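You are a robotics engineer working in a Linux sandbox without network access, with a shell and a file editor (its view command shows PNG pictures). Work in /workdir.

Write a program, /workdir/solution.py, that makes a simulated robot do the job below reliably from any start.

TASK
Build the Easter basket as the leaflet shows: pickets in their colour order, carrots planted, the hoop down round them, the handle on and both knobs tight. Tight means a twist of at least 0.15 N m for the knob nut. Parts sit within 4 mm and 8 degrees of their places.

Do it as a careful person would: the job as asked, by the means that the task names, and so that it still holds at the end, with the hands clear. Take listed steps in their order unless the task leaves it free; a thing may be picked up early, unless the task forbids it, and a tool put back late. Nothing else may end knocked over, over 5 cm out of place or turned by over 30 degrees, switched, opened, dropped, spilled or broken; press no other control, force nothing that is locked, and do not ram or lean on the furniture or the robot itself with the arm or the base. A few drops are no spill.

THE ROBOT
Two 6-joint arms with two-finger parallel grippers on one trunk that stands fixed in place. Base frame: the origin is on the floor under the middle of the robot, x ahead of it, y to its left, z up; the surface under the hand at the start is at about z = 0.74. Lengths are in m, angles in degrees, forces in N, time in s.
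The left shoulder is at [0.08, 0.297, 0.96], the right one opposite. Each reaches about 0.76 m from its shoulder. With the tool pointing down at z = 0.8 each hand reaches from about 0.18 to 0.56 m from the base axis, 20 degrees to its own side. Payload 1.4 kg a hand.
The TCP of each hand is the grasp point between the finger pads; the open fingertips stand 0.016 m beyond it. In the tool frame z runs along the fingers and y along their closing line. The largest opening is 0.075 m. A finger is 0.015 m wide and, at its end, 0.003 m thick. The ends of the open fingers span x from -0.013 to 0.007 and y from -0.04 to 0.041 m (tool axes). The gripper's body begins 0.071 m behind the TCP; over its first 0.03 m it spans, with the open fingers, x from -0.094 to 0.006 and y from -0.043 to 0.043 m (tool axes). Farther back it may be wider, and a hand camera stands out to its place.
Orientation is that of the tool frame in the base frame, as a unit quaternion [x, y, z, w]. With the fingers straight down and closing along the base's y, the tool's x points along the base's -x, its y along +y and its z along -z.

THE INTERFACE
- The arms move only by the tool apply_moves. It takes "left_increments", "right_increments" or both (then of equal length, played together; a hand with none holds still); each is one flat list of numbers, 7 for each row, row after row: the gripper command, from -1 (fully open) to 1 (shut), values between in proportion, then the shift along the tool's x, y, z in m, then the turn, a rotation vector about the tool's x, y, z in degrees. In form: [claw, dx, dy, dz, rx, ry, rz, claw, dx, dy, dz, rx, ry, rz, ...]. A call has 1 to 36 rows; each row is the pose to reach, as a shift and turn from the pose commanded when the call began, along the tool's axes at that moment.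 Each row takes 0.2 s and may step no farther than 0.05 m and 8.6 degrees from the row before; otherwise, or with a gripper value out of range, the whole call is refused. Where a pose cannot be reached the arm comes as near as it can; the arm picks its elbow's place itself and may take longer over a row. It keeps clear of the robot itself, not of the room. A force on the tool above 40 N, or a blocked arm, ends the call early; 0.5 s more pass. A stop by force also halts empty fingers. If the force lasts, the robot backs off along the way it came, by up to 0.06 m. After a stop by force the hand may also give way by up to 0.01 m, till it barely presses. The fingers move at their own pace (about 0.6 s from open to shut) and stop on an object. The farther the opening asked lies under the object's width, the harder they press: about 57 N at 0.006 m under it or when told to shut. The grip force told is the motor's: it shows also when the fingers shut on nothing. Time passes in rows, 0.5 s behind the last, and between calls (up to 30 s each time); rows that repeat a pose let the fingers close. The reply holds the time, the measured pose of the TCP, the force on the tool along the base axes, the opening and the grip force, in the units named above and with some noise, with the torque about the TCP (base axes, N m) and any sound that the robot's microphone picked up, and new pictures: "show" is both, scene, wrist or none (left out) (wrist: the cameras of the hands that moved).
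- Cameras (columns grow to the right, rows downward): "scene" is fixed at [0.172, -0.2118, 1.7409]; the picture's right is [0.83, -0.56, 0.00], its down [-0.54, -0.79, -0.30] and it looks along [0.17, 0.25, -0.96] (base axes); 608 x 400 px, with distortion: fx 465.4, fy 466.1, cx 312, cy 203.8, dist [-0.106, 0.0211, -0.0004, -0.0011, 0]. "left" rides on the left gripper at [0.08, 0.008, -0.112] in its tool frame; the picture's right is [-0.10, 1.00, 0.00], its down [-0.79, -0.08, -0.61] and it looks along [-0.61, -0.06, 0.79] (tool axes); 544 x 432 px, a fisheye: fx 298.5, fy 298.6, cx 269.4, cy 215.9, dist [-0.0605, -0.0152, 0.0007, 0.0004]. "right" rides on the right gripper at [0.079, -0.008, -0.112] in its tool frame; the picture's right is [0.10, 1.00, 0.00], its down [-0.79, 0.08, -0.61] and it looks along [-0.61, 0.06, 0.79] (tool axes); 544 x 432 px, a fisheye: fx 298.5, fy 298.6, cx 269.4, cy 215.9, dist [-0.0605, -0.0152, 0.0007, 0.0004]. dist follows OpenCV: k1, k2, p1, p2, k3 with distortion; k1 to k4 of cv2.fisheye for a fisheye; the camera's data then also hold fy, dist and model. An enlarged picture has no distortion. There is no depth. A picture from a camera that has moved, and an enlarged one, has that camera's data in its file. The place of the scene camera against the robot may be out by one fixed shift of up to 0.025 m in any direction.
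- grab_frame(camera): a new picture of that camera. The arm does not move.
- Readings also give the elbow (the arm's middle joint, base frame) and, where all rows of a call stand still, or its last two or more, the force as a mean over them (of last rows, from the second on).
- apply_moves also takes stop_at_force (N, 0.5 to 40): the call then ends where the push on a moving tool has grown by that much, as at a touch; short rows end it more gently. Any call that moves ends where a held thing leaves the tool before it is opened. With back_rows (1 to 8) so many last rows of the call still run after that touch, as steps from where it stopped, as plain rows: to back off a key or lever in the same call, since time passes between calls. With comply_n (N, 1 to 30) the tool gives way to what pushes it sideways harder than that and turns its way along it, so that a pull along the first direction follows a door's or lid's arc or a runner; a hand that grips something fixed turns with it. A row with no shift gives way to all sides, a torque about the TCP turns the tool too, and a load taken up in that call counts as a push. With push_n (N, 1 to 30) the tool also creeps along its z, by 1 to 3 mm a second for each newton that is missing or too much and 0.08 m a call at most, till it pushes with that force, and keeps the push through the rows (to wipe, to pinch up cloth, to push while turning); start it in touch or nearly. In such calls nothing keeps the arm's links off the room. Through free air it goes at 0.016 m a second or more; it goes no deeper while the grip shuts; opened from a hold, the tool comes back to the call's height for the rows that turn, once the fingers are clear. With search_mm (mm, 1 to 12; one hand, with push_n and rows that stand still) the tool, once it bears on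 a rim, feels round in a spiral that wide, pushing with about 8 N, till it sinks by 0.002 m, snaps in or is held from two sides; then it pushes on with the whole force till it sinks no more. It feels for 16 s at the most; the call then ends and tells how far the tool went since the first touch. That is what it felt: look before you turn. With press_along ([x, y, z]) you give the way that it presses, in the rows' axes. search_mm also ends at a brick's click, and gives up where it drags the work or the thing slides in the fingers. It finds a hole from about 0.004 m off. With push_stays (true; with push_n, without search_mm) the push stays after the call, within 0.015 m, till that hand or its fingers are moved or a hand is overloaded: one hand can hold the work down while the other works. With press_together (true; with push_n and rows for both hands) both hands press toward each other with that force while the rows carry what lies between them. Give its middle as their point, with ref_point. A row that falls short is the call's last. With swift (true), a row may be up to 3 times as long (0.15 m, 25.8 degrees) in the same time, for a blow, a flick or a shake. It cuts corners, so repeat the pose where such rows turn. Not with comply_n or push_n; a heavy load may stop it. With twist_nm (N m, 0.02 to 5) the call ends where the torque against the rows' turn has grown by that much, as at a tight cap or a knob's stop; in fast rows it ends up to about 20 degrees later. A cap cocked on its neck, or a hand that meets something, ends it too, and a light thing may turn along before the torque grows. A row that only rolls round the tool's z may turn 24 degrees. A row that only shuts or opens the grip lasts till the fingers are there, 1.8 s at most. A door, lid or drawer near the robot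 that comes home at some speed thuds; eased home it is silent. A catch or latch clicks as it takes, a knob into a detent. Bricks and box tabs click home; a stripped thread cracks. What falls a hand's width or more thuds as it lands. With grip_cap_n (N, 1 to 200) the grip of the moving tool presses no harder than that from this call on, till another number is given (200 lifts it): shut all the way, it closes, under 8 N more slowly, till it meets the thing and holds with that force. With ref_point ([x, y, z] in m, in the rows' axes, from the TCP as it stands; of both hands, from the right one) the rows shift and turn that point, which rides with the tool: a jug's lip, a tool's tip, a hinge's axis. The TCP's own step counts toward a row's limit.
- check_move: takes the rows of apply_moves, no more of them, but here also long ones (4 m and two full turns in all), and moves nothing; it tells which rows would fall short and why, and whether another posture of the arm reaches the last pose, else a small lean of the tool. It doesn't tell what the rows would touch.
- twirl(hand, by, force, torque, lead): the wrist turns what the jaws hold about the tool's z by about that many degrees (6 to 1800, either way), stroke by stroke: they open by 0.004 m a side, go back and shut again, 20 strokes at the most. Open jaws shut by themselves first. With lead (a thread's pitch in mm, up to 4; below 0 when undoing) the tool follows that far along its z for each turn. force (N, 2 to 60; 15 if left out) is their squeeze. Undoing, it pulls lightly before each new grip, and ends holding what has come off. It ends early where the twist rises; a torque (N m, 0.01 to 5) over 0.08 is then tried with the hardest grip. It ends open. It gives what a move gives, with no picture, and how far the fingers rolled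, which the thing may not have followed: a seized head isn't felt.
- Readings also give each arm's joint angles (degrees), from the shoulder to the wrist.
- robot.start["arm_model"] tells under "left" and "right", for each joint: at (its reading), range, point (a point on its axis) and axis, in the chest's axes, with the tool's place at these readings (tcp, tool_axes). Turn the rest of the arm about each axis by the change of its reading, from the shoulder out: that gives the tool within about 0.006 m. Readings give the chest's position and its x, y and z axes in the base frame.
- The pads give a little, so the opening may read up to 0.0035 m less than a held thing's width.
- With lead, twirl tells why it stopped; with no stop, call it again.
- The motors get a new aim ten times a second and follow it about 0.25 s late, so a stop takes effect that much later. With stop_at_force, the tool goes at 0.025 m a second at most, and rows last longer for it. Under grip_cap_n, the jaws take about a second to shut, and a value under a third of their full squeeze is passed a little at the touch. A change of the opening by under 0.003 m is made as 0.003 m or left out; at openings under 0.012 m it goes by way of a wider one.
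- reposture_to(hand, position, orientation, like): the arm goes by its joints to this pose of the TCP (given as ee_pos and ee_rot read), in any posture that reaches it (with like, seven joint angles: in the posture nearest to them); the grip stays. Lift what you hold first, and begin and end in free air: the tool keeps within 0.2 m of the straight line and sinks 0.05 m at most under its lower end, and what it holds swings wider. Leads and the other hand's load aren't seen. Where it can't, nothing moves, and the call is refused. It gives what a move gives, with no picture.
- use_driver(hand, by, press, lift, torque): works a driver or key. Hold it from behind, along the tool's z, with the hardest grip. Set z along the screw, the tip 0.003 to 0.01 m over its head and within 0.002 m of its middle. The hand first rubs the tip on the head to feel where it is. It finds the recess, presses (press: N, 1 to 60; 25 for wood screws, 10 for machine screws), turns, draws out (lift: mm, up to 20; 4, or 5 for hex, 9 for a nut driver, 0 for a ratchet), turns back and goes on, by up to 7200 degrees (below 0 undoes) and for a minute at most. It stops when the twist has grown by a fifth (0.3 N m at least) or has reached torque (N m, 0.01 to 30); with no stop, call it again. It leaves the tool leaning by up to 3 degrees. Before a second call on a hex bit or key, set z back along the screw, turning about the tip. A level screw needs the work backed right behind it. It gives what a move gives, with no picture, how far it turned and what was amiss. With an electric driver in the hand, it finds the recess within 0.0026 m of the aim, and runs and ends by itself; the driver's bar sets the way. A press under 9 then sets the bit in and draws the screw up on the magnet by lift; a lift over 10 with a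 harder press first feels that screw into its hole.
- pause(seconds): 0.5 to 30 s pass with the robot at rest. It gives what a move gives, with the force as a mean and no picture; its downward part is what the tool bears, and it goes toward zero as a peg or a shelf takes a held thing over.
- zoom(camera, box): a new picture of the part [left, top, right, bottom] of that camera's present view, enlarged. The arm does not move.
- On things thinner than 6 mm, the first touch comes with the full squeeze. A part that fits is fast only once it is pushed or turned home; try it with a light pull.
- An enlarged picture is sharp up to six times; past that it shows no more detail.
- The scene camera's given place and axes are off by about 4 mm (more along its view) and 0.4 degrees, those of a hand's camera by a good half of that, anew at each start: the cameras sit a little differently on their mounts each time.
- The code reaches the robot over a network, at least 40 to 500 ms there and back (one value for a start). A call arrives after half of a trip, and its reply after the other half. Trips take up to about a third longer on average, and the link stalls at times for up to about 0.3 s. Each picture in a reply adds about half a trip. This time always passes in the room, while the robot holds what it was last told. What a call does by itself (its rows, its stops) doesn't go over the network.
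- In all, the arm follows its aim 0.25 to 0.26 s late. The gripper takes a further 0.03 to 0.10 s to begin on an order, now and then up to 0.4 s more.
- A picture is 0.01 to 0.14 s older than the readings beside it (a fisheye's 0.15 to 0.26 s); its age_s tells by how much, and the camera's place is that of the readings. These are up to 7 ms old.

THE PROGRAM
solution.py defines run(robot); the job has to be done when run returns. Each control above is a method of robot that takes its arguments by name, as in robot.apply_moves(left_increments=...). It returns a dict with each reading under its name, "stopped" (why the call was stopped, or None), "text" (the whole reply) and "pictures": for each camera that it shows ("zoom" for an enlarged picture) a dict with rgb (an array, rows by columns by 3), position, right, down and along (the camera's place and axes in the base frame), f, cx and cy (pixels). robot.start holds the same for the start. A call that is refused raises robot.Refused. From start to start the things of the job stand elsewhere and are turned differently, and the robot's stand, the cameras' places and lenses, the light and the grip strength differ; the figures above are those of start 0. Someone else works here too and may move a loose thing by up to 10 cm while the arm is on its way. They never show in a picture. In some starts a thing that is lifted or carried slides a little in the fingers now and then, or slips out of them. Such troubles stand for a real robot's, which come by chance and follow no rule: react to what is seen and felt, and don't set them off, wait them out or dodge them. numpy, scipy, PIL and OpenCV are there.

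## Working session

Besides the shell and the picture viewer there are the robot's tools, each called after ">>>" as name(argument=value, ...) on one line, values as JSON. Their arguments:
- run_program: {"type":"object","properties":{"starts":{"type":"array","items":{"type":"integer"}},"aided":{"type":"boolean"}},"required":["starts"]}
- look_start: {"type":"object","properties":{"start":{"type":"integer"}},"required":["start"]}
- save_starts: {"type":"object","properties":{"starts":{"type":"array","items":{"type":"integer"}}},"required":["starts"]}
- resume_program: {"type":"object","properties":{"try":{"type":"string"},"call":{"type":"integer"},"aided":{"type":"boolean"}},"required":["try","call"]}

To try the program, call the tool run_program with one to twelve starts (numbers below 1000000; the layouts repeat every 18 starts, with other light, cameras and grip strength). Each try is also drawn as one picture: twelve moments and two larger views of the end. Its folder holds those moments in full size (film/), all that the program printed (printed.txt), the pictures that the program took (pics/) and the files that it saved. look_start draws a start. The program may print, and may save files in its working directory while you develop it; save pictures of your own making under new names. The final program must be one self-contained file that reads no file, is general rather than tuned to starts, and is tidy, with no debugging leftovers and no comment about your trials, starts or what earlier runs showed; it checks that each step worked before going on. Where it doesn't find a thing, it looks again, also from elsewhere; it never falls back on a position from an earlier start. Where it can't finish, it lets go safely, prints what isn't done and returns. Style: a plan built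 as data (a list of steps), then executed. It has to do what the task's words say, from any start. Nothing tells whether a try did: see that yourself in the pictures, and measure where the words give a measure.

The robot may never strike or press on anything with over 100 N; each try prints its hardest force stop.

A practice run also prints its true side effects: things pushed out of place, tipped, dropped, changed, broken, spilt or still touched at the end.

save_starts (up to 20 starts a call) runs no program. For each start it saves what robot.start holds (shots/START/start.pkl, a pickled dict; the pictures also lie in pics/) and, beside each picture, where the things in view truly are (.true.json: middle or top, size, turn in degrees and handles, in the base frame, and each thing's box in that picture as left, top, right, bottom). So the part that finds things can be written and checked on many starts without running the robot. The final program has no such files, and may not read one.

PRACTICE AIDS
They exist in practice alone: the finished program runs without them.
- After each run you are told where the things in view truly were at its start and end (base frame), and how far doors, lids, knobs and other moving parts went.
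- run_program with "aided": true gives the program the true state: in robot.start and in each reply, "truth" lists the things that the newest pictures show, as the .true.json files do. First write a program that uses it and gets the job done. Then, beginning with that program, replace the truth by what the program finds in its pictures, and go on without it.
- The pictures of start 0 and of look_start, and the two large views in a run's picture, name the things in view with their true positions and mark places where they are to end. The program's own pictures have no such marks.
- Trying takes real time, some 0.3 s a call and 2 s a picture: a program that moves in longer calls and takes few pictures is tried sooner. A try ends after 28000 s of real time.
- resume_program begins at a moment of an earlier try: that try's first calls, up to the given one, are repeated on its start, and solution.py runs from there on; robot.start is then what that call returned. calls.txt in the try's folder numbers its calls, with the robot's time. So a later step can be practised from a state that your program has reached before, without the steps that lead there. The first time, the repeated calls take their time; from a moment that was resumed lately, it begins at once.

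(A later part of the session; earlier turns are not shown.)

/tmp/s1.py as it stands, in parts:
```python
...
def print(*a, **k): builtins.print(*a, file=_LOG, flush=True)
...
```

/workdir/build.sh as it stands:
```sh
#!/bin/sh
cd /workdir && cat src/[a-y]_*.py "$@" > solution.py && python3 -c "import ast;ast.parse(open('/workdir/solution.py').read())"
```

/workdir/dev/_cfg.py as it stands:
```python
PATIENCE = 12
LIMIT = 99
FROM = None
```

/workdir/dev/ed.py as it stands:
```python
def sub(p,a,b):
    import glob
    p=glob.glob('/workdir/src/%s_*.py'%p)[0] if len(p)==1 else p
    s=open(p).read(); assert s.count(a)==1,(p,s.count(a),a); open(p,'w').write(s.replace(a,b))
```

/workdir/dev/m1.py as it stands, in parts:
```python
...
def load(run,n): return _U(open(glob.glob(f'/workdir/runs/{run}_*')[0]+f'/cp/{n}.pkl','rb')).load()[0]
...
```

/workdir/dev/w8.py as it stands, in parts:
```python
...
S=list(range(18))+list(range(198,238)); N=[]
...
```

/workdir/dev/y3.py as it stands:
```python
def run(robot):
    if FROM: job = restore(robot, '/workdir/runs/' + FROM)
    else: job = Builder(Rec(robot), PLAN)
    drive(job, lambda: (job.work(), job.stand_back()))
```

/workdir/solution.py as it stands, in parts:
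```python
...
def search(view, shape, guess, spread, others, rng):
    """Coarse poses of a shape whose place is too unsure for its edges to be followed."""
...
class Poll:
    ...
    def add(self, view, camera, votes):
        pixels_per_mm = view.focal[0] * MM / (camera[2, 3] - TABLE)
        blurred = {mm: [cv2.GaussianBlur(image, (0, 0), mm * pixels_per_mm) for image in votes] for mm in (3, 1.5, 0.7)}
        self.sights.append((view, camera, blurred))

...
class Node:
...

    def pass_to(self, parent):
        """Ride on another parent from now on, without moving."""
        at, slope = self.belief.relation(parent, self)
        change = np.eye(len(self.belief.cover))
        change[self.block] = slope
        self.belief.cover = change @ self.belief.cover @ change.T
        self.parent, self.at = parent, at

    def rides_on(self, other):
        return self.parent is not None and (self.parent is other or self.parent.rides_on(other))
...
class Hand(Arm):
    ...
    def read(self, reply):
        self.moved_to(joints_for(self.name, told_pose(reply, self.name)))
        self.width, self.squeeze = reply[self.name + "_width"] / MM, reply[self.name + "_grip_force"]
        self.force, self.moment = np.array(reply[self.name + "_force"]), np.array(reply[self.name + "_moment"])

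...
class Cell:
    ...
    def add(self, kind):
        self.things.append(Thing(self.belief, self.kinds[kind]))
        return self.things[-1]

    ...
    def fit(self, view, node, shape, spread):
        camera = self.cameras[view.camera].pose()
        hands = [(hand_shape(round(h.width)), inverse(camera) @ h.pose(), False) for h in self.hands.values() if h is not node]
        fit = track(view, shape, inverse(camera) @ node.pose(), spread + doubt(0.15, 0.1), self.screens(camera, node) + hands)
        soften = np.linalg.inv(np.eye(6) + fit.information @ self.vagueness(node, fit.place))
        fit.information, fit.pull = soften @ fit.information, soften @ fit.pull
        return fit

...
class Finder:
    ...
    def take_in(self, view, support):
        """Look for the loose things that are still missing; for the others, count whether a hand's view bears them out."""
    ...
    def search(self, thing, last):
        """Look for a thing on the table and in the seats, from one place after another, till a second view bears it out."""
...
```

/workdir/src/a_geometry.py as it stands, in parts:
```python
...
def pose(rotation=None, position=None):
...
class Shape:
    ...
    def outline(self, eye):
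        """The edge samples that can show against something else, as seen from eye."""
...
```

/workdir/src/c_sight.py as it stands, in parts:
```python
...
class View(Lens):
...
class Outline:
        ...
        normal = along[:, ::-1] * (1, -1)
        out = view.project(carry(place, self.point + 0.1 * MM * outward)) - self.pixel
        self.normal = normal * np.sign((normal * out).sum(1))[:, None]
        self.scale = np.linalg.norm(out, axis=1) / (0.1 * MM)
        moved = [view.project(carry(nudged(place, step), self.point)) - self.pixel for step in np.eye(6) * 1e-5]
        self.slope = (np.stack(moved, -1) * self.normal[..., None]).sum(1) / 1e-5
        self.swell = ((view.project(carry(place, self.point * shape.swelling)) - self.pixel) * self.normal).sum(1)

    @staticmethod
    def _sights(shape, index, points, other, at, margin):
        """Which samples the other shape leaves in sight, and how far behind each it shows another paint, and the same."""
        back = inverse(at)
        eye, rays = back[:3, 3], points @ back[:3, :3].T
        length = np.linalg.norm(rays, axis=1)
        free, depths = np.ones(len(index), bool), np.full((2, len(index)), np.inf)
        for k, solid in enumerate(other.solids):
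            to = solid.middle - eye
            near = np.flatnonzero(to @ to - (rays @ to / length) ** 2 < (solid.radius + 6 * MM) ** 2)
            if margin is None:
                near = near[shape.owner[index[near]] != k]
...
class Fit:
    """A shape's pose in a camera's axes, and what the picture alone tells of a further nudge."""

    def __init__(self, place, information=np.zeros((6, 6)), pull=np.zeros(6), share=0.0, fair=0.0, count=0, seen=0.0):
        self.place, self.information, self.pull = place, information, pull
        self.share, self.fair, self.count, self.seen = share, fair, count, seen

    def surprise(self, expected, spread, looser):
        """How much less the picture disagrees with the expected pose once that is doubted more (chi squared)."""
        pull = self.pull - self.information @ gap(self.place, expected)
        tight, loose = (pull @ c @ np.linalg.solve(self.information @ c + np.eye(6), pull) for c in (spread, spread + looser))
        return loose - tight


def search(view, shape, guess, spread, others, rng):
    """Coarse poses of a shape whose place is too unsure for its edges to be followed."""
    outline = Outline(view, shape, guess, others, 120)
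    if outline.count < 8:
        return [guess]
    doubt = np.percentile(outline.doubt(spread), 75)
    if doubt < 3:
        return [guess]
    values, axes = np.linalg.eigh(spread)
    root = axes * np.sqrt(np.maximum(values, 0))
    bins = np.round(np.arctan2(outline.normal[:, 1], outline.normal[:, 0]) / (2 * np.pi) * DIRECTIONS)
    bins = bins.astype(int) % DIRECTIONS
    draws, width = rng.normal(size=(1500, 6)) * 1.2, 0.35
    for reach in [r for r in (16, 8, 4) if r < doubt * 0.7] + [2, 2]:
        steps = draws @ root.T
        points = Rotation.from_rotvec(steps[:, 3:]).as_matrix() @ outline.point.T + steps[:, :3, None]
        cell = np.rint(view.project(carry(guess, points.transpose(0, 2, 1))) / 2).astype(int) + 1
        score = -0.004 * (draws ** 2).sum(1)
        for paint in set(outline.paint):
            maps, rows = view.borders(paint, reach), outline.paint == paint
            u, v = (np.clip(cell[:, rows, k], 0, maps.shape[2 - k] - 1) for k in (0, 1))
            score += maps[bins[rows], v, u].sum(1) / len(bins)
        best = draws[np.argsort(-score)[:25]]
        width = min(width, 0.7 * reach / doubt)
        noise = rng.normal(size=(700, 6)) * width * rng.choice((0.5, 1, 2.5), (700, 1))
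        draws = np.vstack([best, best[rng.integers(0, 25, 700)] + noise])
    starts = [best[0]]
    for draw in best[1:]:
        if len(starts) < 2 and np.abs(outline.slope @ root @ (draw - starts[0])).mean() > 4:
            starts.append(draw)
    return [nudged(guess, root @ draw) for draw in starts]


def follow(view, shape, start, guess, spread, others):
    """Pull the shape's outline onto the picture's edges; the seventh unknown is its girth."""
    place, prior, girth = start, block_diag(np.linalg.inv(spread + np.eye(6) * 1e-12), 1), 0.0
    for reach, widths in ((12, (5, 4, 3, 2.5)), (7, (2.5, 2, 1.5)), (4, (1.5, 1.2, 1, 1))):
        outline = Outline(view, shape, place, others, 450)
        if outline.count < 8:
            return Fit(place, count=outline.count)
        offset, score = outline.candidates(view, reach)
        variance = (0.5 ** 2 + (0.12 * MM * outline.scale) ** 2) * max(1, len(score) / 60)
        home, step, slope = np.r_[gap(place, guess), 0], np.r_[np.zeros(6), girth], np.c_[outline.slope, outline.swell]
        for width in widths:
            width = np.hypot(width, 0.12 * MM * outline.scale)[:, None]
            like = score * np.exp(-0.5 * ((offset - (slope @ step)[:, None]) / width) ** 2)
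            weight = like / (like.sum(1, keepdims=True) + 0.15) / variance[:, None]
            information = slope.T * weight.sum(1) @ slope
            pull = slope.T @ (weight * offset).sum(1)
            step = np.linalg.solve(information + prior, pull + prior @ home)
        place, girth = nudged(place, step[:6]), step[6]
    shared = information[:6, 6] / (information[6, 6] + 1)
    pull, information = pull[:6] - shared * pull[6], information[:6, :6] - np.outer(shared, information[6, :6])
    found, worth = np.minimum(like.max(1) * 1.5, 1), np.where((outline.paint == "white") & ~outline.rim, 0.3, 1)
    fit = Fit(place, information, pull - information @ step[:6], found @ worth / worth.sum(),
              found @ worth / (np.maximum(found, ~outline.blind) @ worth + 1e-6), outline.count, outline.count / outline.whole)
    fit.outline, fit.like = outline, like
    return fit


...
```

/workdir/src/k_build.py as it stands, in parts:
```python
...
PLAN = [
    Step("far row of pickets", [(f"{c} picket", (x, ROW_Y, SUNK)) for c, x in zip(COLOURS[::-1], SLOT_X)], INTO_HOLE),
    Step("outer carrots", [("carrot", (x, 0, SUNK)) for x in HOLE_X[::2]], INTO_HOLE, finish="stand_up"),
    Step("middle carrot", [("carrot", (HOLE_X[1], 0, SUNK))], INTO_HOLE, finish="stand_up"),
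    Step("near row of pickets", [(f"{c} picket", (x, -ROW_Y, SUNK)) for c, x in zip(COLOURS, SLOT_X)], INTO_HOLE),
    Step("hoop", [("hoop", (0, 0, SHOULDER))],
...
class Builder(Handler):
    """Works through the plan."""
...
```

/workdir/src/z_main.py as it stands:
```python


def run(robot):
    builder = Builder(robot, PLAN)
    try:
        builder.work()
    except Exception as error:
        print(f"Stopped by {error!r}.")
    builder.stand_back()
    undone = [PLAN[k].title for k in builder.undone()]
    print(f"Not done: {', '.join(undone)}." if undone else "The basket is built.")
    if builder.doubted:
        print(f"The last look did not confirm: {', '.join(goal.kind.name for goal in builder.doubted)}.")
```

```bash
cd /workdir && cat src/f_hand.py src/h_plan.py
```

```text
# ---------------------------------------------------------------- moving

class Trouble(Exception):
    """A step did not go as meant; it may be tried again."""


class Stopped(Trouble):
    """The robot ended a move early."""


class Cornered(Stopped):
    """The arm has come up against the robot's own body."""


def told_pose(reply, hand):
    return pose(Rotation.from_quat(reply[hand + "_ee_rot"]).as_matrix(), reply[hand + "_ee_pos"])


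class Hand(Arm):
    """An arm with its gripper, led so that the friction of its joints is made up for."""

    FRICTION = np.array([0.25, 0.33, 0.48, 0.55, 0.49, 0.39])
    FRICTION_PER_LOAD = np.array([0, 0.06, 0, 0, 0, 0])
    STIFFNESS = np.array([80, 80, 80, 10, 10, 10]) * DEG
    MOST_STRAIN = 12

    def __init__(self, cell, name, reply):
        super().__init__(cell.belief, name, joints_for(name, told_pose(reply, name)))
        self.cell, self.aim, self.opening = cell, told_pose(reply, name), 75.0
        self.lead = np.array([-self.FRICTION, self.FRICTION]) + (0, -0.05, -0.15, 0, 0, 0)
        self.side = 1 if name == "left" else -1
        self.grasp, self.failures, self.press = None, 0, 0.0
        self.read(reply)

    def read(self, reply):
        self.moved_to(joints_for(self.name, told_pose(reply, self.name)))
        self.width, self.squeeze = reply[self.name + "_width"] / MM, reply[self.name + "_grip_force"]
        self.force, self.moment = np.array(reply[self.name + "_force"]), np.array(reply[self.name + "_moment"])

    def held(self):
        return next((t for t in self.cell.things if t.parent is self), None)

    def holds(self, grasp):
        return grasp.holding[0] < self.width < grasp.holding[1] and self.squeeze > 4

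    def body(self, opening=None):
        parts = [(hand_shape(round(self.width if opening is None else opening)), np.eye(4))]
        return Body(parts + [(t.shape, inverse(self.pose()) @ t.pose()) for t in self.cell.riders(self)])

    def berth(self, tool):
        """Points round the hand at that pose and round its forearm, as far out as the robot keeps the other arm away."""
        _, _, elbow, wrist, *_, told = links(self.name, self.reading_for(tool))
        forearm = np.linspace(elbow[:3, 3], wrist[:3, 3], 12)[:, None] + BALL * 77 * MM
        return np.vstack([carry(told, berth_shape(round(self.width / 25) * 25).skin), *forearm])

    def slack(self, tools):
        """Degrees left to the nearest joint limit at these true poses."""
        offset, footing = self.error.reshape(-1, 6)[[0, 4]] * self.spread[[0, 4]]
        return slack_of(joints_for(self.name, shift(*-footing[:3]) @ tools) - offset)

    def room(self, body, tool, cloud, enough=30 * MM, floor=TABLE):
        """How far the hand at that pose, and the end of its forearm, stay from the cloud and the table.

        The robot guards its trunk by the motors' readings, so the pose that these would tell must be clear of it, too.
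        """
        frames = links(self.name, joints_for(self.name, tool))
        forearm = np.linspace(frames[3][:3, 3], frames[2][:3, 3], 6)[:3]
        near = cloud[cloud[:, 2] > forearm[:, 2].min() - 40 * MM - enough]
        apart = np.linalg.norm(near[:, None] - forearm, axis=-1).min(initial=1.0)
        rooms = [body.clearance(tool, cloud, enough, floor), apart - 40 * MM]
        if tool[0, 3] < 0.33:
            rooms.append(body.clearance(tool_at(self.name, self.reading_for(tool)), self.cell.trunk.shape.skin, enough, -1))
        return min(rooms)

    def burden(self):
        """Where in tool axes the weight of what is held acts, and that weight."""
        solids = [(solid.weight, carry(inverse(self.pose()) @ t.pose(), solid.middle))
                  for t in self.cell.riders(self) for solid in t.shape.solids]
        total = sum(weight for weight, _ in solids)
        return sum((weight / total * at for weight, at in solids), np.zeros(3)), total

    def aims(self, path):
        """The commands that bring the joints through these readings, and the way each joint goes last."""
        self.load = middle, weight = self.burden()
        rest, way, aims = self.q.copy(), np.zeros(6), []
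        for q in path:
            moves = abs(q - rest) > 0.025
            way, rest = np.where(moves, np.sign(q - rest), way), np.where(moves, q, rest)
            give = levers(self.name, q) / self.STIFFNESS[:, None]
            press = min(self.press, self.MOST_STRAIN / abs(give[:, 2]).max())
            strain = give @ np.r_[0, 0, weight - press, np.cross(tool_at(self.name, q)[:3, :3] @ middle, (0, 0, weight))]
            friction = (self.lead[1] - self.lead[0]) / 2 + self.FRICTION_PER_LOAD * abs(self.weight_on_joints(q))
            aim = rest + strain + self.lead.mean(0) + way * friction
            aims.append(tool_at(self.name, np.clip(aim, JOINT_LOW - 2, JOINT_HIGH + 2)))
        return aims, way

    def send(self, aims, opening=None, **options):
        """Command these poses, one row each."""
        todo, self.opening = list(aims), self.opening if opening is None else opening
        longest = np.array([0.048, 8.3 * DEG]) * (3 if options.get("swift") else 1)
        while todo:
            rows, last = [], np.zeros(6)
            while todo and len(rows) < 36 * 7 and np.linalg.norm(last[3:]) < 179 * DEG - longest[1]:
                step = gap(self.aim, todo[0])
                size = max(*np.linalg.norm((step - last).reshape(2, 3), axis=1) / longest, 1)
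                last = last + (step - last) / size
                todo = todo if size > 1 else todo[1:]
                rows += [1 - self.opening / 37.5, *last[:3], *last[3:] / DEG]
            reply = self.cell.call("apply_moves", **{self.name + "_increments": [float(v) for v in rows]}, **options)
            self.aim = nudged(self.aim, last)
            behind = np.linalg.norm(gap(self.aim, tool_at(self.name, self.q)).reshape(2, 3), axis=1)
            if reply["stopped"] or "short" in reply["text"] or (behind / (1 + self.press / 12) > (70 * MM, 15 * DEG)).any():
                self.aim = tool_at(self.name, self.q)
                if "commanded pose is now" not in reply["text"]:
                    self.begin_anew()
                reason = Cornered if "robot's body" in reply["text"] else Stopped
                raise reason(f"the {self.name} arm stopped: {reply['stopped'] or 'it fell short'}")

    def barred(self, tool):
        """Whether the robot would stop this arm short of that pose for the other arm's sake."""
        step = gap(self.aim, self.aims([self.reading_for(tool)])[0][0])
        row = [float(v) for v in (1 - self.opening / 37.5, *step[:3], *step[3:] / DEG)]
        return "other arm" in self.cell.call("check_move", **{self.name + "_increments": row})["text"]

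    def begin_anew(self):
        """Make the present pose the commanded one."""
        turned = Rotation.from_matrix(self.aim[:3, :3]).as_quat()
        self.cell.call("reposture_to", hand=self.name, position=self.aim[:3, 3].tolist(), orientation=turned.tolist())

    def sidestep(self):
        """Get a little away from the robot's own body, to the side that has the most room."""
        body, cloud = self.body(), self.cell.cloud(self)
        steps = [shift(*unit(np.array(way)) * 10 * MM) for way in itertools.product((0, 1), (-1, 0, 1), (0, 1)) if any(way)]
        for step in sorted(steps, key=lambda step: -self.room(body, step @ self.pose(), cloud)):
            with contextlib.suppress(Cornered):
                return self.send([step @ self.aim])

    def follow(self, path, opening=None, free=False, press=0.0, **options):
        """Go through these joint readings, pressing down with a force; in free air, learn from what is missing at the end."""
        if slack_of(np.array(path)).min() < min(-2, slack_of(self.q) - 0.5):
            raise Trouble("out of reach")
        self.press = press
        (aims, way), moved = self.aims(path), abs(path[-1] - self.q) > 0.5
        try:
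            self.send(aims, opening, **options)
        except Cornered:
            self.sidestep()
            raise
        if abs(path[-1] - self.q).max() > 8:
            self.ease()
            raise Stopped(f"the {self.name} arm is held back")
        if free:
            self.lead += np.clip(path[-1] - self.q, -0.4, 0.4) * moved * np.where([way < 0, way > 0], 0.3, 0.1)

    def line(self, target, stride):
        """Joint readings along a straight line to a true pose, that far apart."""
        start = self.pose()
        step = gap(start, target)
        n = int(max(np.linalg.norm(step[:3]), np.linalg.norm(step[3:]) * 0.15) / stride) + 1
        play = np.clip(self.play + (self.reading_for(target, self.play) - self.q) / 0.15, -1, 1)
        return [self.reading_for(blend(start, target, k / n), play) for k in range(1, n + 1)]

    def sweep(self, tools, **options):
        """Go through these true poses, one to a row."""
        path, play = [self.q], self.play
        for tool in tools:
            play = np.clip(play + (self.reading_for(tool, play) - path[-1]) / 0.15, -1, 1)
            path.append(self.reading_for(tool, play))
        self.follow(path[1:], **options)

    def glide(self, target, stride=6 * MM, free=False, **options):
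        self.follow(self.line(target, stride), free=free, **options)

    def grip(self, opening, **options):
        self.send([self.aim], opening, **options)

    def ease(self):
        """Stop pressing on whatever is touched."""
        self.follow([self.q])

    def raised(self, tool, height):
        """That much higher, with the fingers swung outward or inward as far as the reach asks."""
        out = unit((tool[:3, 3] - SHOULDER_AT[self.name]) * (1, 1, 0))
        tools = np.array([pose(turn(np.cross(out, (0, 0, a * DEG))) @ tool[:3, :3], tool[:3, 3] + (0, 0, height))
                          for a in sorted(range(-30, 70, 2), key=abs)])
        slack = self.slack(tools)
        return tools[np.argmax(slack >= min(3, slack.max()))]

    def detours(self, target):
        """Lists of poses by which the hand might get to the target, the plainest first."""
        start, rng = self.pose(), np.random.default_rng(0)
        ends = sorted((start[2, 3], target[2, 3]))
        yield [target]
        for top in (ends[0] + 0.03, ends[0] + 0.06, *(ends[1] + np.array([0.02, 0.04, 0.07, 0.1, 0.13, 0.16, 0.2]))):
            up, down = ([self.raised(end, h) for h in np.linspace(0, top - end[2, 3], int((top - end[2, 3]) / 0.03) + 2)[1:]]
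                        if top > end[2, 3] else [] for end in (start, target))
            yield up + down[::-1] + [target]
        for _ in range(150):
            up, down = ([self.raised(shift(*aside * part) @ end, rise * part) for part in (0.3, 1)]
                        for end, aside, rise in zip((start, target), rng.normal(size=(2, 2)) * 0.04, rng.uniform(0.03, 0.2, 2)))
            yield up + down[::-1] + [target]

    def level_ways(self, target):
        """The detours that keep the held thing upright, in steps so short that it stays so between them."""
        for vias in self.detours(target):
            if all(lean_of(via @ self.held().at) < 2.5 for via in vias):
                yield [blend(a, b, k / 12) for a, b in zip([self.pose()] + vias, vias) for k in range(1, 13)]

    def route(self, target, opening):
        """Joint readings, one to a row, of a way to the target that keeps clear of everything; slow for the laden base."""
        body, cloud, laden = self.body(max(self.width, opening)), self.cell.cloud(self), len(self.cell.riders(self)) > 1
        ends = [(end[:3, 3], self.room(body, end, cloud)) for end in (self.pose(), target)]
        swing = max(0.12, np.linalg.norm(body.corners[body.corners[:, 2] > -0.05], axis=1).max())

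        def rows(widening, vias):
            path, here = [], self.q
            for via in vias:
                there, part = self.reading_for(via), 0.0
                if slack_of(there) < -1.5:
                    return None
                step = gap(tool_at(self.name, here), tool_at(self.name, there))
                sweep = np.linalg.norm(step.reshape(2, 3), axis=1) @ (1, swing)
                while part < 1:
                    tool = self.truly(here + (there - here) * part, self.play)
                    room = self.room(body, tool, cloud, 50 * MM)
                    wanted = [min(0.7 * c, c) - MM + widening * np.linalg.norm(tool[:3, 3] - p) for p, c in ends]
                    if room < min(14 * MM, *wanted):
                        return None
                    stride = 5 * MM if laden else max(0.8 * room, 6 * MM)
                    part = min(1, part + min(stride / (sweep + 1e-6), 7 / (abs(there - here).max() + 1e-6)))
                    path.append(here + (there - here) * part)
                here = there
            return path

        ways = (rows(widening, vias) for widening in (0.15, 0.07, 0.02) for vias in self.detours(target))
        if laden:
            ways = itertools.chain((rows(0.07, vias) for vias in self.level_ways(target)), ways)
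        path = next(filter(None, ways), None)
        if path is None:
            raise Trouble("no free way")
        return path

    def travel(self, target, opening=None):
        """Go to a pose by a free way. The fingers open meanwhile, or at its end if they lack the room at its start."""
        opening = self.opening if opening is None else opening
        if opening < self.opening - 20:
            self.grip(opening)
        cramped = opening > self.opening and self.room(self.body(opening), self.pose(), self.cell.cloud(self)) < 10 * MM
        meanwhile = self.opening if cramped else opening
        path = self.route(target, meanwhile)
        self.follow(path + path[-1:], meanwhile, free=True)
        if cramped:
            self.grip(opening)

    def park(self):
        rest = shift(0.25, 0.45 * self.side, 1.0) @ grasp_frame(30 * self.side)
        if np.linalg.norm(gap(self.pose(), rest)[:3]) > 0.05:
            self.travel(rest)


# ---------------------------------------------------------------- choosing hands, grasps and stops on the way

Miss = collections.namedtuple("Miss", "x y height lean turn")


class Seat:
    """A pose in a host (None: the room) to which a thing is lowered.

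    `levels` are the heights above it (mm) at which the thing passes an edge, `release` the one at which it is let go,
    `marks` the points of the thing that must meet their holes or posts, `over_post` whether they meet posts,
    `spin` the degrees by which the thing is then turned clockwise, and `lift` how high above all edges it comes.
    """

    def __init__(self, host, at, levels=(), release=0.0, marks=((0, 0, 0),), over_post=False, spin=0, kind=None, lift=16):
        self.host, self.at, self.levels, self.release = host, at, levels, release
        self.marks, self.over_post, self.spin, self.kind = np.array(marks, float), over_post, spin, kind
        self.lift, self.hover = lift, max(levels, default=0) + lift
        self.leeway, self.failures = 3.3 if host and not release else 6.5, 0

    def pose(self):
        return self.host.pose() @ self.at if self.host else self.at

    def miss(self, thing):
        """How far the thing is off, in mm and degrees."""
        off = inverse(self.pose()) @ thing.pose()
        turned = wrapped(yaw_of(off), 360 / len(thing.kind.variants)) * (not thing.kind.round)
        return Miss(*off[:3, 3] / MM, lean_of(off), turned)

    def righted(self, thing):
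        """The pose of a thing that leans in here, were it stood upright on its foot."""
        off = inverse(self.pose()) @ thing.pose()
        return self.pose() @ shift(*off[:3, 3]) @ about("z", yaw_of(off))

    def has(self, thing):
        """Whether the thing sits here. Only a carrot has the play to tip so far that its middle is out of place."""
        miss, off = self.miss(thing), np.linalg.norm(thing.middle() - carry(self.pose(), thing.shape.middle))
        upright = off < 4 * MM and miss.lean < 7.5 if thing.name == "carrot" else np.hypot(miss.lean, miss.turn) < 10
        return thing.seat is self and np.linalg.norm(miss[:3]) < 3.5 and upright

    def next_aim(self, blocked):
        """The offset (x, y, turn) at which the thing will likeliest go in, given those at which it did not."""
        def near(a, b):
            d = (a[:, None] - b)[..., None]
            x, y, _ = self.marks.T * DEG
            return np.hypot(d[..., 0, :] - d[..., 2, :] * y, d[..., 1, :] + d[..., 2, :] * x).max(-1) < 0.6

        if not blocked:
            return np.zeros(3)
        offsets = np.random.default_rng(0).normal(size=(900, 3)) * (1, 1, 0.4 * (len(self.marks) > 1))
        offsets *= 0.6 + 0.04 * len(blocked)
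        return offsets[np.argmax(near(offsets, offsets) @ 0.25 ** near(offsets, np.array(blocked)).sum(1))]


@functools.lru_cache(maxsize=None)
def hand_corners(opening):
    """The points of the hand that may be its lowest, one to a column."""
    fingers = [(x, opening / 2 + y, z) for x, y, z in ((6, 2.8, 16), (-3, 2.8, 16), (-21, 5, -4))]
    body = [(-96, 43, -47), (6, 43, -60), (104, 24, -114), (-82, 27, -205)]
    return np.array([(x * MM, y * side * MM, z * MM, 1) for side in (-1, 1) for x, y, z in fingers + body]).T


def reach_costs(hand, seats, grasps, variants, margin=2.5, floor=TABLE - 0.5 * MM):
    """How ill each grasp suits the arm at each seat, in each of the thing's equal turns; infinite if not at all."""
    poses = np.array([at_mm(z=seat.release) @ seat.pose() for seat in seats])
    tools = poses[:, None, None] @ (variants @ np.array([g.at for g in grasps])[:, None])
    above = np.array([at_mm(z=seat.hover - seat.release) for seat in seats])[:, None, None] @ tools
    behind = tools @ np.array([at_mm(z=-g.approach) for g in grasps])[:, None]
    slack = np.min([hand.slack(t) for t in (tools, above, behind)], 0)
    cost = np.array([g.cost for g in grasps])[:, None] + (2.5, 6) @ np.exp(-np.maximum(slack, 0)[..., None, :] / ((6,), (2.5,)))
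    lowest = (tools[..., 2, :] @ np.array([hand_corners(g.open) for g in grasps])).min(-1)
    cost = np.where((slack > margin) & (lowest > floor), cost, np.inf)
    for k, seat in enumerate(seats):
        if seat.spin:
            cost[k] = np.max([np.roll(cost[k], n, -1) for n in range(seat.spin * len(variants) // 360 + 1)], 0)
    return cost


def narrowness(room_of, cloud, place, seat, grasp, variant):
    """How ill the nearness of the cloud suits a hand that comes to a thing at a place, turns it there and goes."""
    tool = place @ variant @ grasp.at
    room = room_of(open_hand(round(grasp.width)), tool, cloud, 10 * MM, floor=-1)
    for near in (tool, tool @ at_mm(z=-grasp.approach / 2), tool @ at_mm(z=-grasp.approach),
                 *(at_mm(z=h) @ tool for h in np.arange(seat.hover - seat.release, 0, -20)),
                 *(place @ about("z", -a) @ variant @ grasp.at for a in range(seat.spin, 0, -15))):
        room = min(room, room_of(open_hand(round(grasp.open)), near, cloud, 10 * MM, floor=-1))
        if room < 1.5 * MM:
            return np.inf
    return 5 * (1 - room / (10 * MM)) ** 2


def crowding(cell, hand, thing, seat, grasp, variant, cloud):
    """How ill a grasp suits the surroundings of a seat: how near it comes to them, and how much they hide."""
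    place = at_mm(z=seat.release) @ seat.pose()
    riders = [carry(place @ inverse(thing.pose()) @ t.pose(), t.shape.skin) for t in cell.riders(thing)]
    cost = narrowness(hand.room, np.vstack([cloud, *riders]), place, seat, grasp, variant)
    if cost == np.inf:
        return cost
    camera = at_mm(z=8) @ place @ variant @ grasp.at @ cell.mounts[hand.name]
    screens = [screen for screen in cell.screens(camera, thing) if not screen[2]]
    outline = Outline(cell.lenses[hand.name], thing.shape, inverse(camera) @ at_mm(z=8) @ place, screens, 1)
    return cost + 6 * max(0.85 - outline.count / max(outline.whole, 1), 0)


@functools.lru_cache(maxsize=None)
def open_hand(opening):
    return Body([(hand_shape(opening), np.eye(4))])


def plan_moves(cell, thing, goal, stops=(), hooks=()):
    """The cheapest way to get a thing to its goal: its cost, and (seat, hand, grasp, variant) for each take and put."""
    hands, laden = list(cell.hands.values()), bool(cell.riders(thing))
    grasps = hooks or [grasp for grasp in thing.kind.grasps if not (laden and grasp.rough)]
    variants = thing.kind.variants[:1 if laden or hooks else None]
    seats = [Seat(None, thing.pose(), [thing.depth()], lift=goal.lift), goal, *stops]
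    costs = np.stack([reach_costs(hand, seats, grasps, variants) for hand in hands], 1)
    if thing.parent in hands:
        grasps.append(copy.copy(thing.parent.grasp))
        grasps[-1].at, grasps[-1].cost = inverse(thing.at), 0.0
        held = [reach_costs(hand, seats, grasps[-1:], variants, 0 if hand is thing.parent else np.inf, TABLE - 4 * MM)
                for hand in hands]
        costs = np.concatenate([costs, np.stack(held, 1)], 2)
        costs[0] = np.inf
        costs[0, hands.index(thing.parent), -1, 0] = 0
        costs[1, :, -1] += 5 * thing.parent.failures
    costs[1] += np.array([3.0 * bool(g.rough and goal.host) for g in grasps])[:, None]
    costs[2:] += np.array([2.0 * bool(seat.kind) + 5 * seat.failures for seat in stops]).reshape(-1, 1, 1, 1)
    checked, cloud = costs == 0, cell.hindrances(thing)
    for distrust in np.linspace(0.2, 20, 2500):
        hoped = costs + distrust * ~checked
        best = hoped.min(-1).reshape(len(seats), -1)
        to_go = np.where(np.arange(len(seats)) == 1, 0, np.inf)
        for _ in range(4):
            holding = (best + to_go[:, None]).min(0)
            to_go[2:] = (best[2:] + holding).min(1) + 7
        total, here, moves = (best[0] + holding).min(), 0, []
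        if not np.isfinite(total):
            break
        while here != 1 and len(moves) < 10:
            way = (best[here] + holding).argmin()
            there = (best[:, way] + to_go).argmin()
            moves += [(s, *divmod(way, len(grasps))) for s in (here, there)]
            here = there
        moves = [(*move, hoped[move].argmin()) for move in moves]
        if all(checked[move] for move in moves):
            return total, [(seats[s], hands[h], grasps[g], variants[v]) for s, h, g, v in moves]
        for s, h, g, v in {move for move in moves if not checked[move]}:
            costs[s, h, g, v] += crowding(cell, hands[h], thing, seats[s], grasps[g], variants[v], cloud)
            checked[s, h, g, v] = True
    return np.inf, []


def plan_touch(cell, thing, grasps, spin=0):
    """The best way to work on a thing that stays in its seat: the cost, the hand, the grasp and the variant."""
    hands, variants, cloud = list(cell.hands.values()), thing.kind.variants, cell.scenery(thing)
    seat, best = Seat(thing.seat.host, thing.seat.at, spin=spin), (np.inf, None, None, None)
    seats = [seat] if spin else [seat, Seat(None, thing.leaning(grasps[0].at[2, 3]), lift=0)]
    costs = np.array([reach_costs(hand, seats, grasps, variants).max(0) for hand in hands])
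    for h, g, v in zip(*np.unravel_index(np.argsort(costs, None), costs.shape)):
        if costs[h, g, v] < best[0]:
            cost = costs[h, g, v] + crowding(cell, hands[h], thing, seat, grasps[g], variants[v], cloud)
            if cost < best[0] and not spin:
                cost += narrowness(hands[h].room, cloud, thing.leaning(grasps[g].at[2, 3]), seat, grasps[g], variants[v])
            best = min(best, (cost, hands[h], grasps[g], variants[v]), key=lambda way: way[0])
    return best


def table_room(cell, without):
    """For each cell of AREA, how far it is from all things but one, and from unknown table."""
    def filled(points):
        image = np.zeros(AREA.shape[:2], np.uint8)
        return cv2.fillConvexPoly(image, cv2.convexHull(np.stack(cell_of(points)[::-1], -1).astype(np.int32)), 1)

    free = cv2.dilate(filled(cell.ground), np.ones((9, 9), np.uint8))
    for thing in cell.things:
        if thing.found and thing.parent is None and thing not in (without, cell.trunk, cell.backdrop):
            free[filled(thing.corners()) > 0] = 0
    return cv2.distanceTransform(free, cv2.DIST_L2, 5) * GRID


def resting_places(room, kind, rest, stride, turns):
    """Poses all over the table in which a thing could rest, and the room that each leaves round it."""
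    footprint = np.unique(np.rint(carry(rest, kind.shape.skin)[:, :2] / (2 * GRID)), axis=0) * 2 * GRID
    spots = AREA[::stride, ::stride][room[::stride, ::stride] > 0]
    poses = [lying(x, y, yaw) @ rest for yaw in turns for x, y in spots]
    left = [room[cell_of(spots[:, None] + footprint @ about("z", yaw)[:2, :2].T)].min(1) for yaw in turns]
    return np.array(poses), np.concatenate(left)
```

```bash
cd /workdir && python3 - <<'E'
import ast,re,collections
src=open('solution.py').read()
tree=ast.parse(src)
words=collections.Counter(re.findall(r'[A-Za-z_]\w*',src))
names=set()
for n in ast.walk(tree):
    if isinstance(n,(ast.FunctionDef,ast.ClassDef)): names.add(n.name)
    if isinstance(n,ast.Name) and isinstance(n.ctx,ast.Store): names.add(n.id)
    if isinstance(n,ast.Attribute) and isinstance(n.ctx,ast.Store): names.add(n.attr)
    if isinstance(n,ast.arg): names.add(n.arg)
    if isinstance(n,ast.alias): names.add(n.asname or n.name)
print('once:',[n for n in names if words[n]<2])
# unused locals / args
for f in ast.walk(tree):
    if isinstance(f,ast.FunctionDef):
        st={n.id for n in ast.walk(f) if isinstance(n,ast.Name) and isinstance(n.ctx,ast.Store)}|{a.arg for a in f.args.args}
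        ld={n.id for n in ast.walk(f) if isinstance(n,ast.Name) and isinstance(n.ctx,ast.Load)}
        u=st-ld-{'_','self'}
        if u: print(f.name,u)
print([l for l in src.splitlines() if re.search(r'\b(open\(|pickle|truth|debug|TODO|trial run|start \d)',l)])
print([l.strip() for l in src.splitlines() if 'print(' in l])
E
```

```text
once: ['run', 'pass_to']
rides_on {'other'}
[]
['print(f"A knob nut is tight: the wrist reads {twist:.2f} N m.")', 'print(f"Trying again: {trouble}.")', 'print(f"Stopped by {error!r}.")', 'print(f"Not done: {\', \'.join(undone)}." if undone else "The basket is built.")', 'print(f"The last look did not confirm: {\', \'.join(goal.kind.name for goal in builder.doubted)}.")']
```

```bash
cd /workdir && nproc; for d in runs/080_* runs/081_*; do echo $d $(stat -c '%w' $d | cut -c12-19) $(stat -c '%y' $d/calls.txt | cut -c12-19) $(wc -l < $d/calls.txt); done; cat mk.sh; grep -n "\.outline\|\.like" dev/*.py | head; grep -n "relation(\|expect(None" src/*.py
```

```text
2
runs/080_start2106 08:45:39 00:00:00 934
runs/080_start2107 08:46:03 00:00:00 864
runs/080_start2113 08:45:39 00:00:00 820
runs/080_start2114 08:45:40 00:00:00 1013
runs/080_start2116 08:46:02 00:00:00 1034
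runs/080_start2118 08:45:40 00:00:00 864
runs/081_start2120 09:26:34 00:00:00 838
runs/081_start2121 09:26:14 00:00:00 832
runs/081_start2124 09:26:36 00:00:00 807
runs/081_start2125 09:26:15 00:00:00 839
runs/081_start2131 09:26:15 00:00:00 834
runs/081_start2132 09:26:15 00:00:00 1147
#!/bin/sh
# mk.sh LIMIT [NNN_startS call]
cd /workdir; if [ -n "$2" ]; then F="'$2/cp/$3.pkl'"; else F=None; fi
printf "PATIENCE = ${P:-1}\nLIMIT = $1\nFROM = $F\n" > dev/_cfg.py
./build.sh dev/rec.py dev/log.py dev/_cfg.py ${MAIN:-dev/y3.py}
dev/hk4.py:12:            pickle.dump((view.rgb, fit.outline.pixel, fit.like, Outline(view, node.shape, exp, [], 500).pixel), open('/workdir/v/o%d.pkl' % cell.robot.n, 'wb'))
dev/rec.py:33:        for p, l in zip(fit.outline.pixel, fit.like.max(1)):
dev/t1.py:22:        o=f.outline; t=sampled(v.tone,(o.pixel-3*o.normal)[None])[0]
dev/t2.py:6:    for p,l in zip(f.outline.pixel,f.like.max(1)): cv2.circle(im,tuple((p*16).round().astype(int).tolist()),14,(0,255,0) if l>.4 else (255,0,0),-1,cv2.LINE_AA,4)
src/e_belief.py:33:    def relation(self, a, b):
src/e_belief.py:41:        place, slope = self.relation(a, b)
src/e_belief.py:48:            now, slope = self.relation(a, b)
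src/e_belief.py:87:        at, slope = self.belief.relation(parent, self)
```

```bash
cd /workdir && python3 - <<'E'
import sys,re
sys.path.insert(0,'dev')
from ed import sub
sub('e','''    def pass_to(self, parent):
        """Ride on another parent from now on, without moving."""
        at, slope = self.belief.relation(parent, self)
        change = np.eye(len(self.belief.cover))
        change[self.block] = slope
        self.belief.cover = change @ self.belief.cover @ change.T
        self.parent, self.at = parent, at

''','')
sub('e','''    def relation(self, a, b):
        """The pose of b in a (None: the room), and how it hangs on the errors."""
        if a is None:
            return b.pose(), b.slope()
''','''    @staticmethod
    def relation(a, b):
        """The pose of b in a, and how it hangs on the errors."""
''')
sub('c','''    fit = Fit(place, information, pull - information @ step[:6], found @ worth / worth.sum(),
              found @ worth / (np.maximum(found, ~outline.blind) @ worth + 1e-6), outline.count, outline.count / outline.whole)
    fit.outline, fit.like = outline, like
    return fit
''','''    return Fit(place, information, pull - information @ step[:6], found @ worth / worth.sum(),
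               found @ worth / (np.maximum(found, ~outline.blind) @ worth + 1e-6), outline.count, outline.count / outline.whole)
''')
sub('c','''    """A shape's pose in a camera's axes, and what the picture alone tells of a further nudge."""
''','''    """A shape's pose in a camera's axes, and what the picture alone tells of a further nudge.

    Of the `count` outline samples in sight (`seen` of all), `share` lie on edges, and `fair` of those that could show one.
    """
''')
s=open('src/c_sight.py').read()
a=s.index('def search(view'); b=s.index('def follow(view')
body=s[a:b].replace('    doubt = np.percentile','    unsure = np.percentile').replace('if doubt < 3','if unsure < 3').replace('r < doubt * 0.7','r < unsure * 0.7').replace('reach / doubt','reach / unsure')
open('src/c_sight.py','w').write(s[:a]+body+s[b:])
s=open('src/k_build.py').read()
open('src/k_build.py','w').write(re.sub(r'\btrial\b','twin',s))
s=open('src/a_geometry.py').read()
open('src/a_geometry.py','w').write('''"""Builds the Easter basket by working through PLAN, near the end of this file.

Each part is found by fitting its known shape to the pictures. One filter keeps what these fits tell of the parts, the
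cameras and the arms' errors, and every move is planned from it. Each step is checked by sight before the next begins.
"""
'''+s)
# the development build keeps its overlay
open('mk.sh','a').write('''python3 - <<'X'
s=open('/workdir/solution.py').read()
s=s.replace("    return Fit(place, information, pull -","    fit = Fit(place, information, pull -").replace("outline.count / outline.whole)\\n\\n\\ndef track","outline.count / outline.whole)\\n    fit.outline, fit.like = outline, like\\n    return fit\\n\\n\\ndef track")
open('/workdir/solution.py','w').write(s)
X
''')
E
grep -n "doubt" src/c_sight.py; P=12 ./mk.sh 99 && grep -n "fit.outline, fit.like" solution.py; ./build.sh src/z_main.py && grep -c "fit.outline" solution.py; awk 'length>130' solution.py | wc -l; head -8 solution.py
python3 - <<'E'
# offline smoke test: the final file takes a saved start and finds the kit in its scene picture
import pickle,glob,importlib.util,time,numpy as np
spec=importlib.util.spec_from_file_location('s','/workdir/solution.py'); S=importlib.util.module_from_spec(spec); spec.loader.exec_module(S)
st=pickle.load(open(sorted(glob.glob('/workdir/shots/*/start.pkl'))[-1],'rb'))
class R:
    start=st
    class Refused(Exception): pass
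b=S.Builder(R,S.PLAN)
import collections
v=S.View('scene',st['pictures']['scene'],b.cell.balance['scene'])
sup=collections.Counter(); b.take_in(v,sup); b.take_in(v,sup)
print([(t.name,t.found) for t in b.loose])
E
```

```text
194:    def doubt(self, spread):
235:        """How much less the picture disagrees with the expected pose once that is doubted more (chi squared)."""
246:    unsure = np.percentile(outline.doubt(spread), 75)
726:    fit.outline, fit.like = outline, like
0
0
"""Builds the Easter basket by working through PLAN, near the end of this file.

Each part is found by fitting its known shape to the pictures. One filter keeps what these fits tell of the parts, the
cameras and the arms' errors, and every move is planned from it. Each step is checked by sight before the next begins.
"""
import collections
import contextlib
import copy
[('base', True), ('picket rack', True), ('carrot rack', True), ('hoop', True), ('handle', True), ('knob nut', False), ('knob nut', False)]
```

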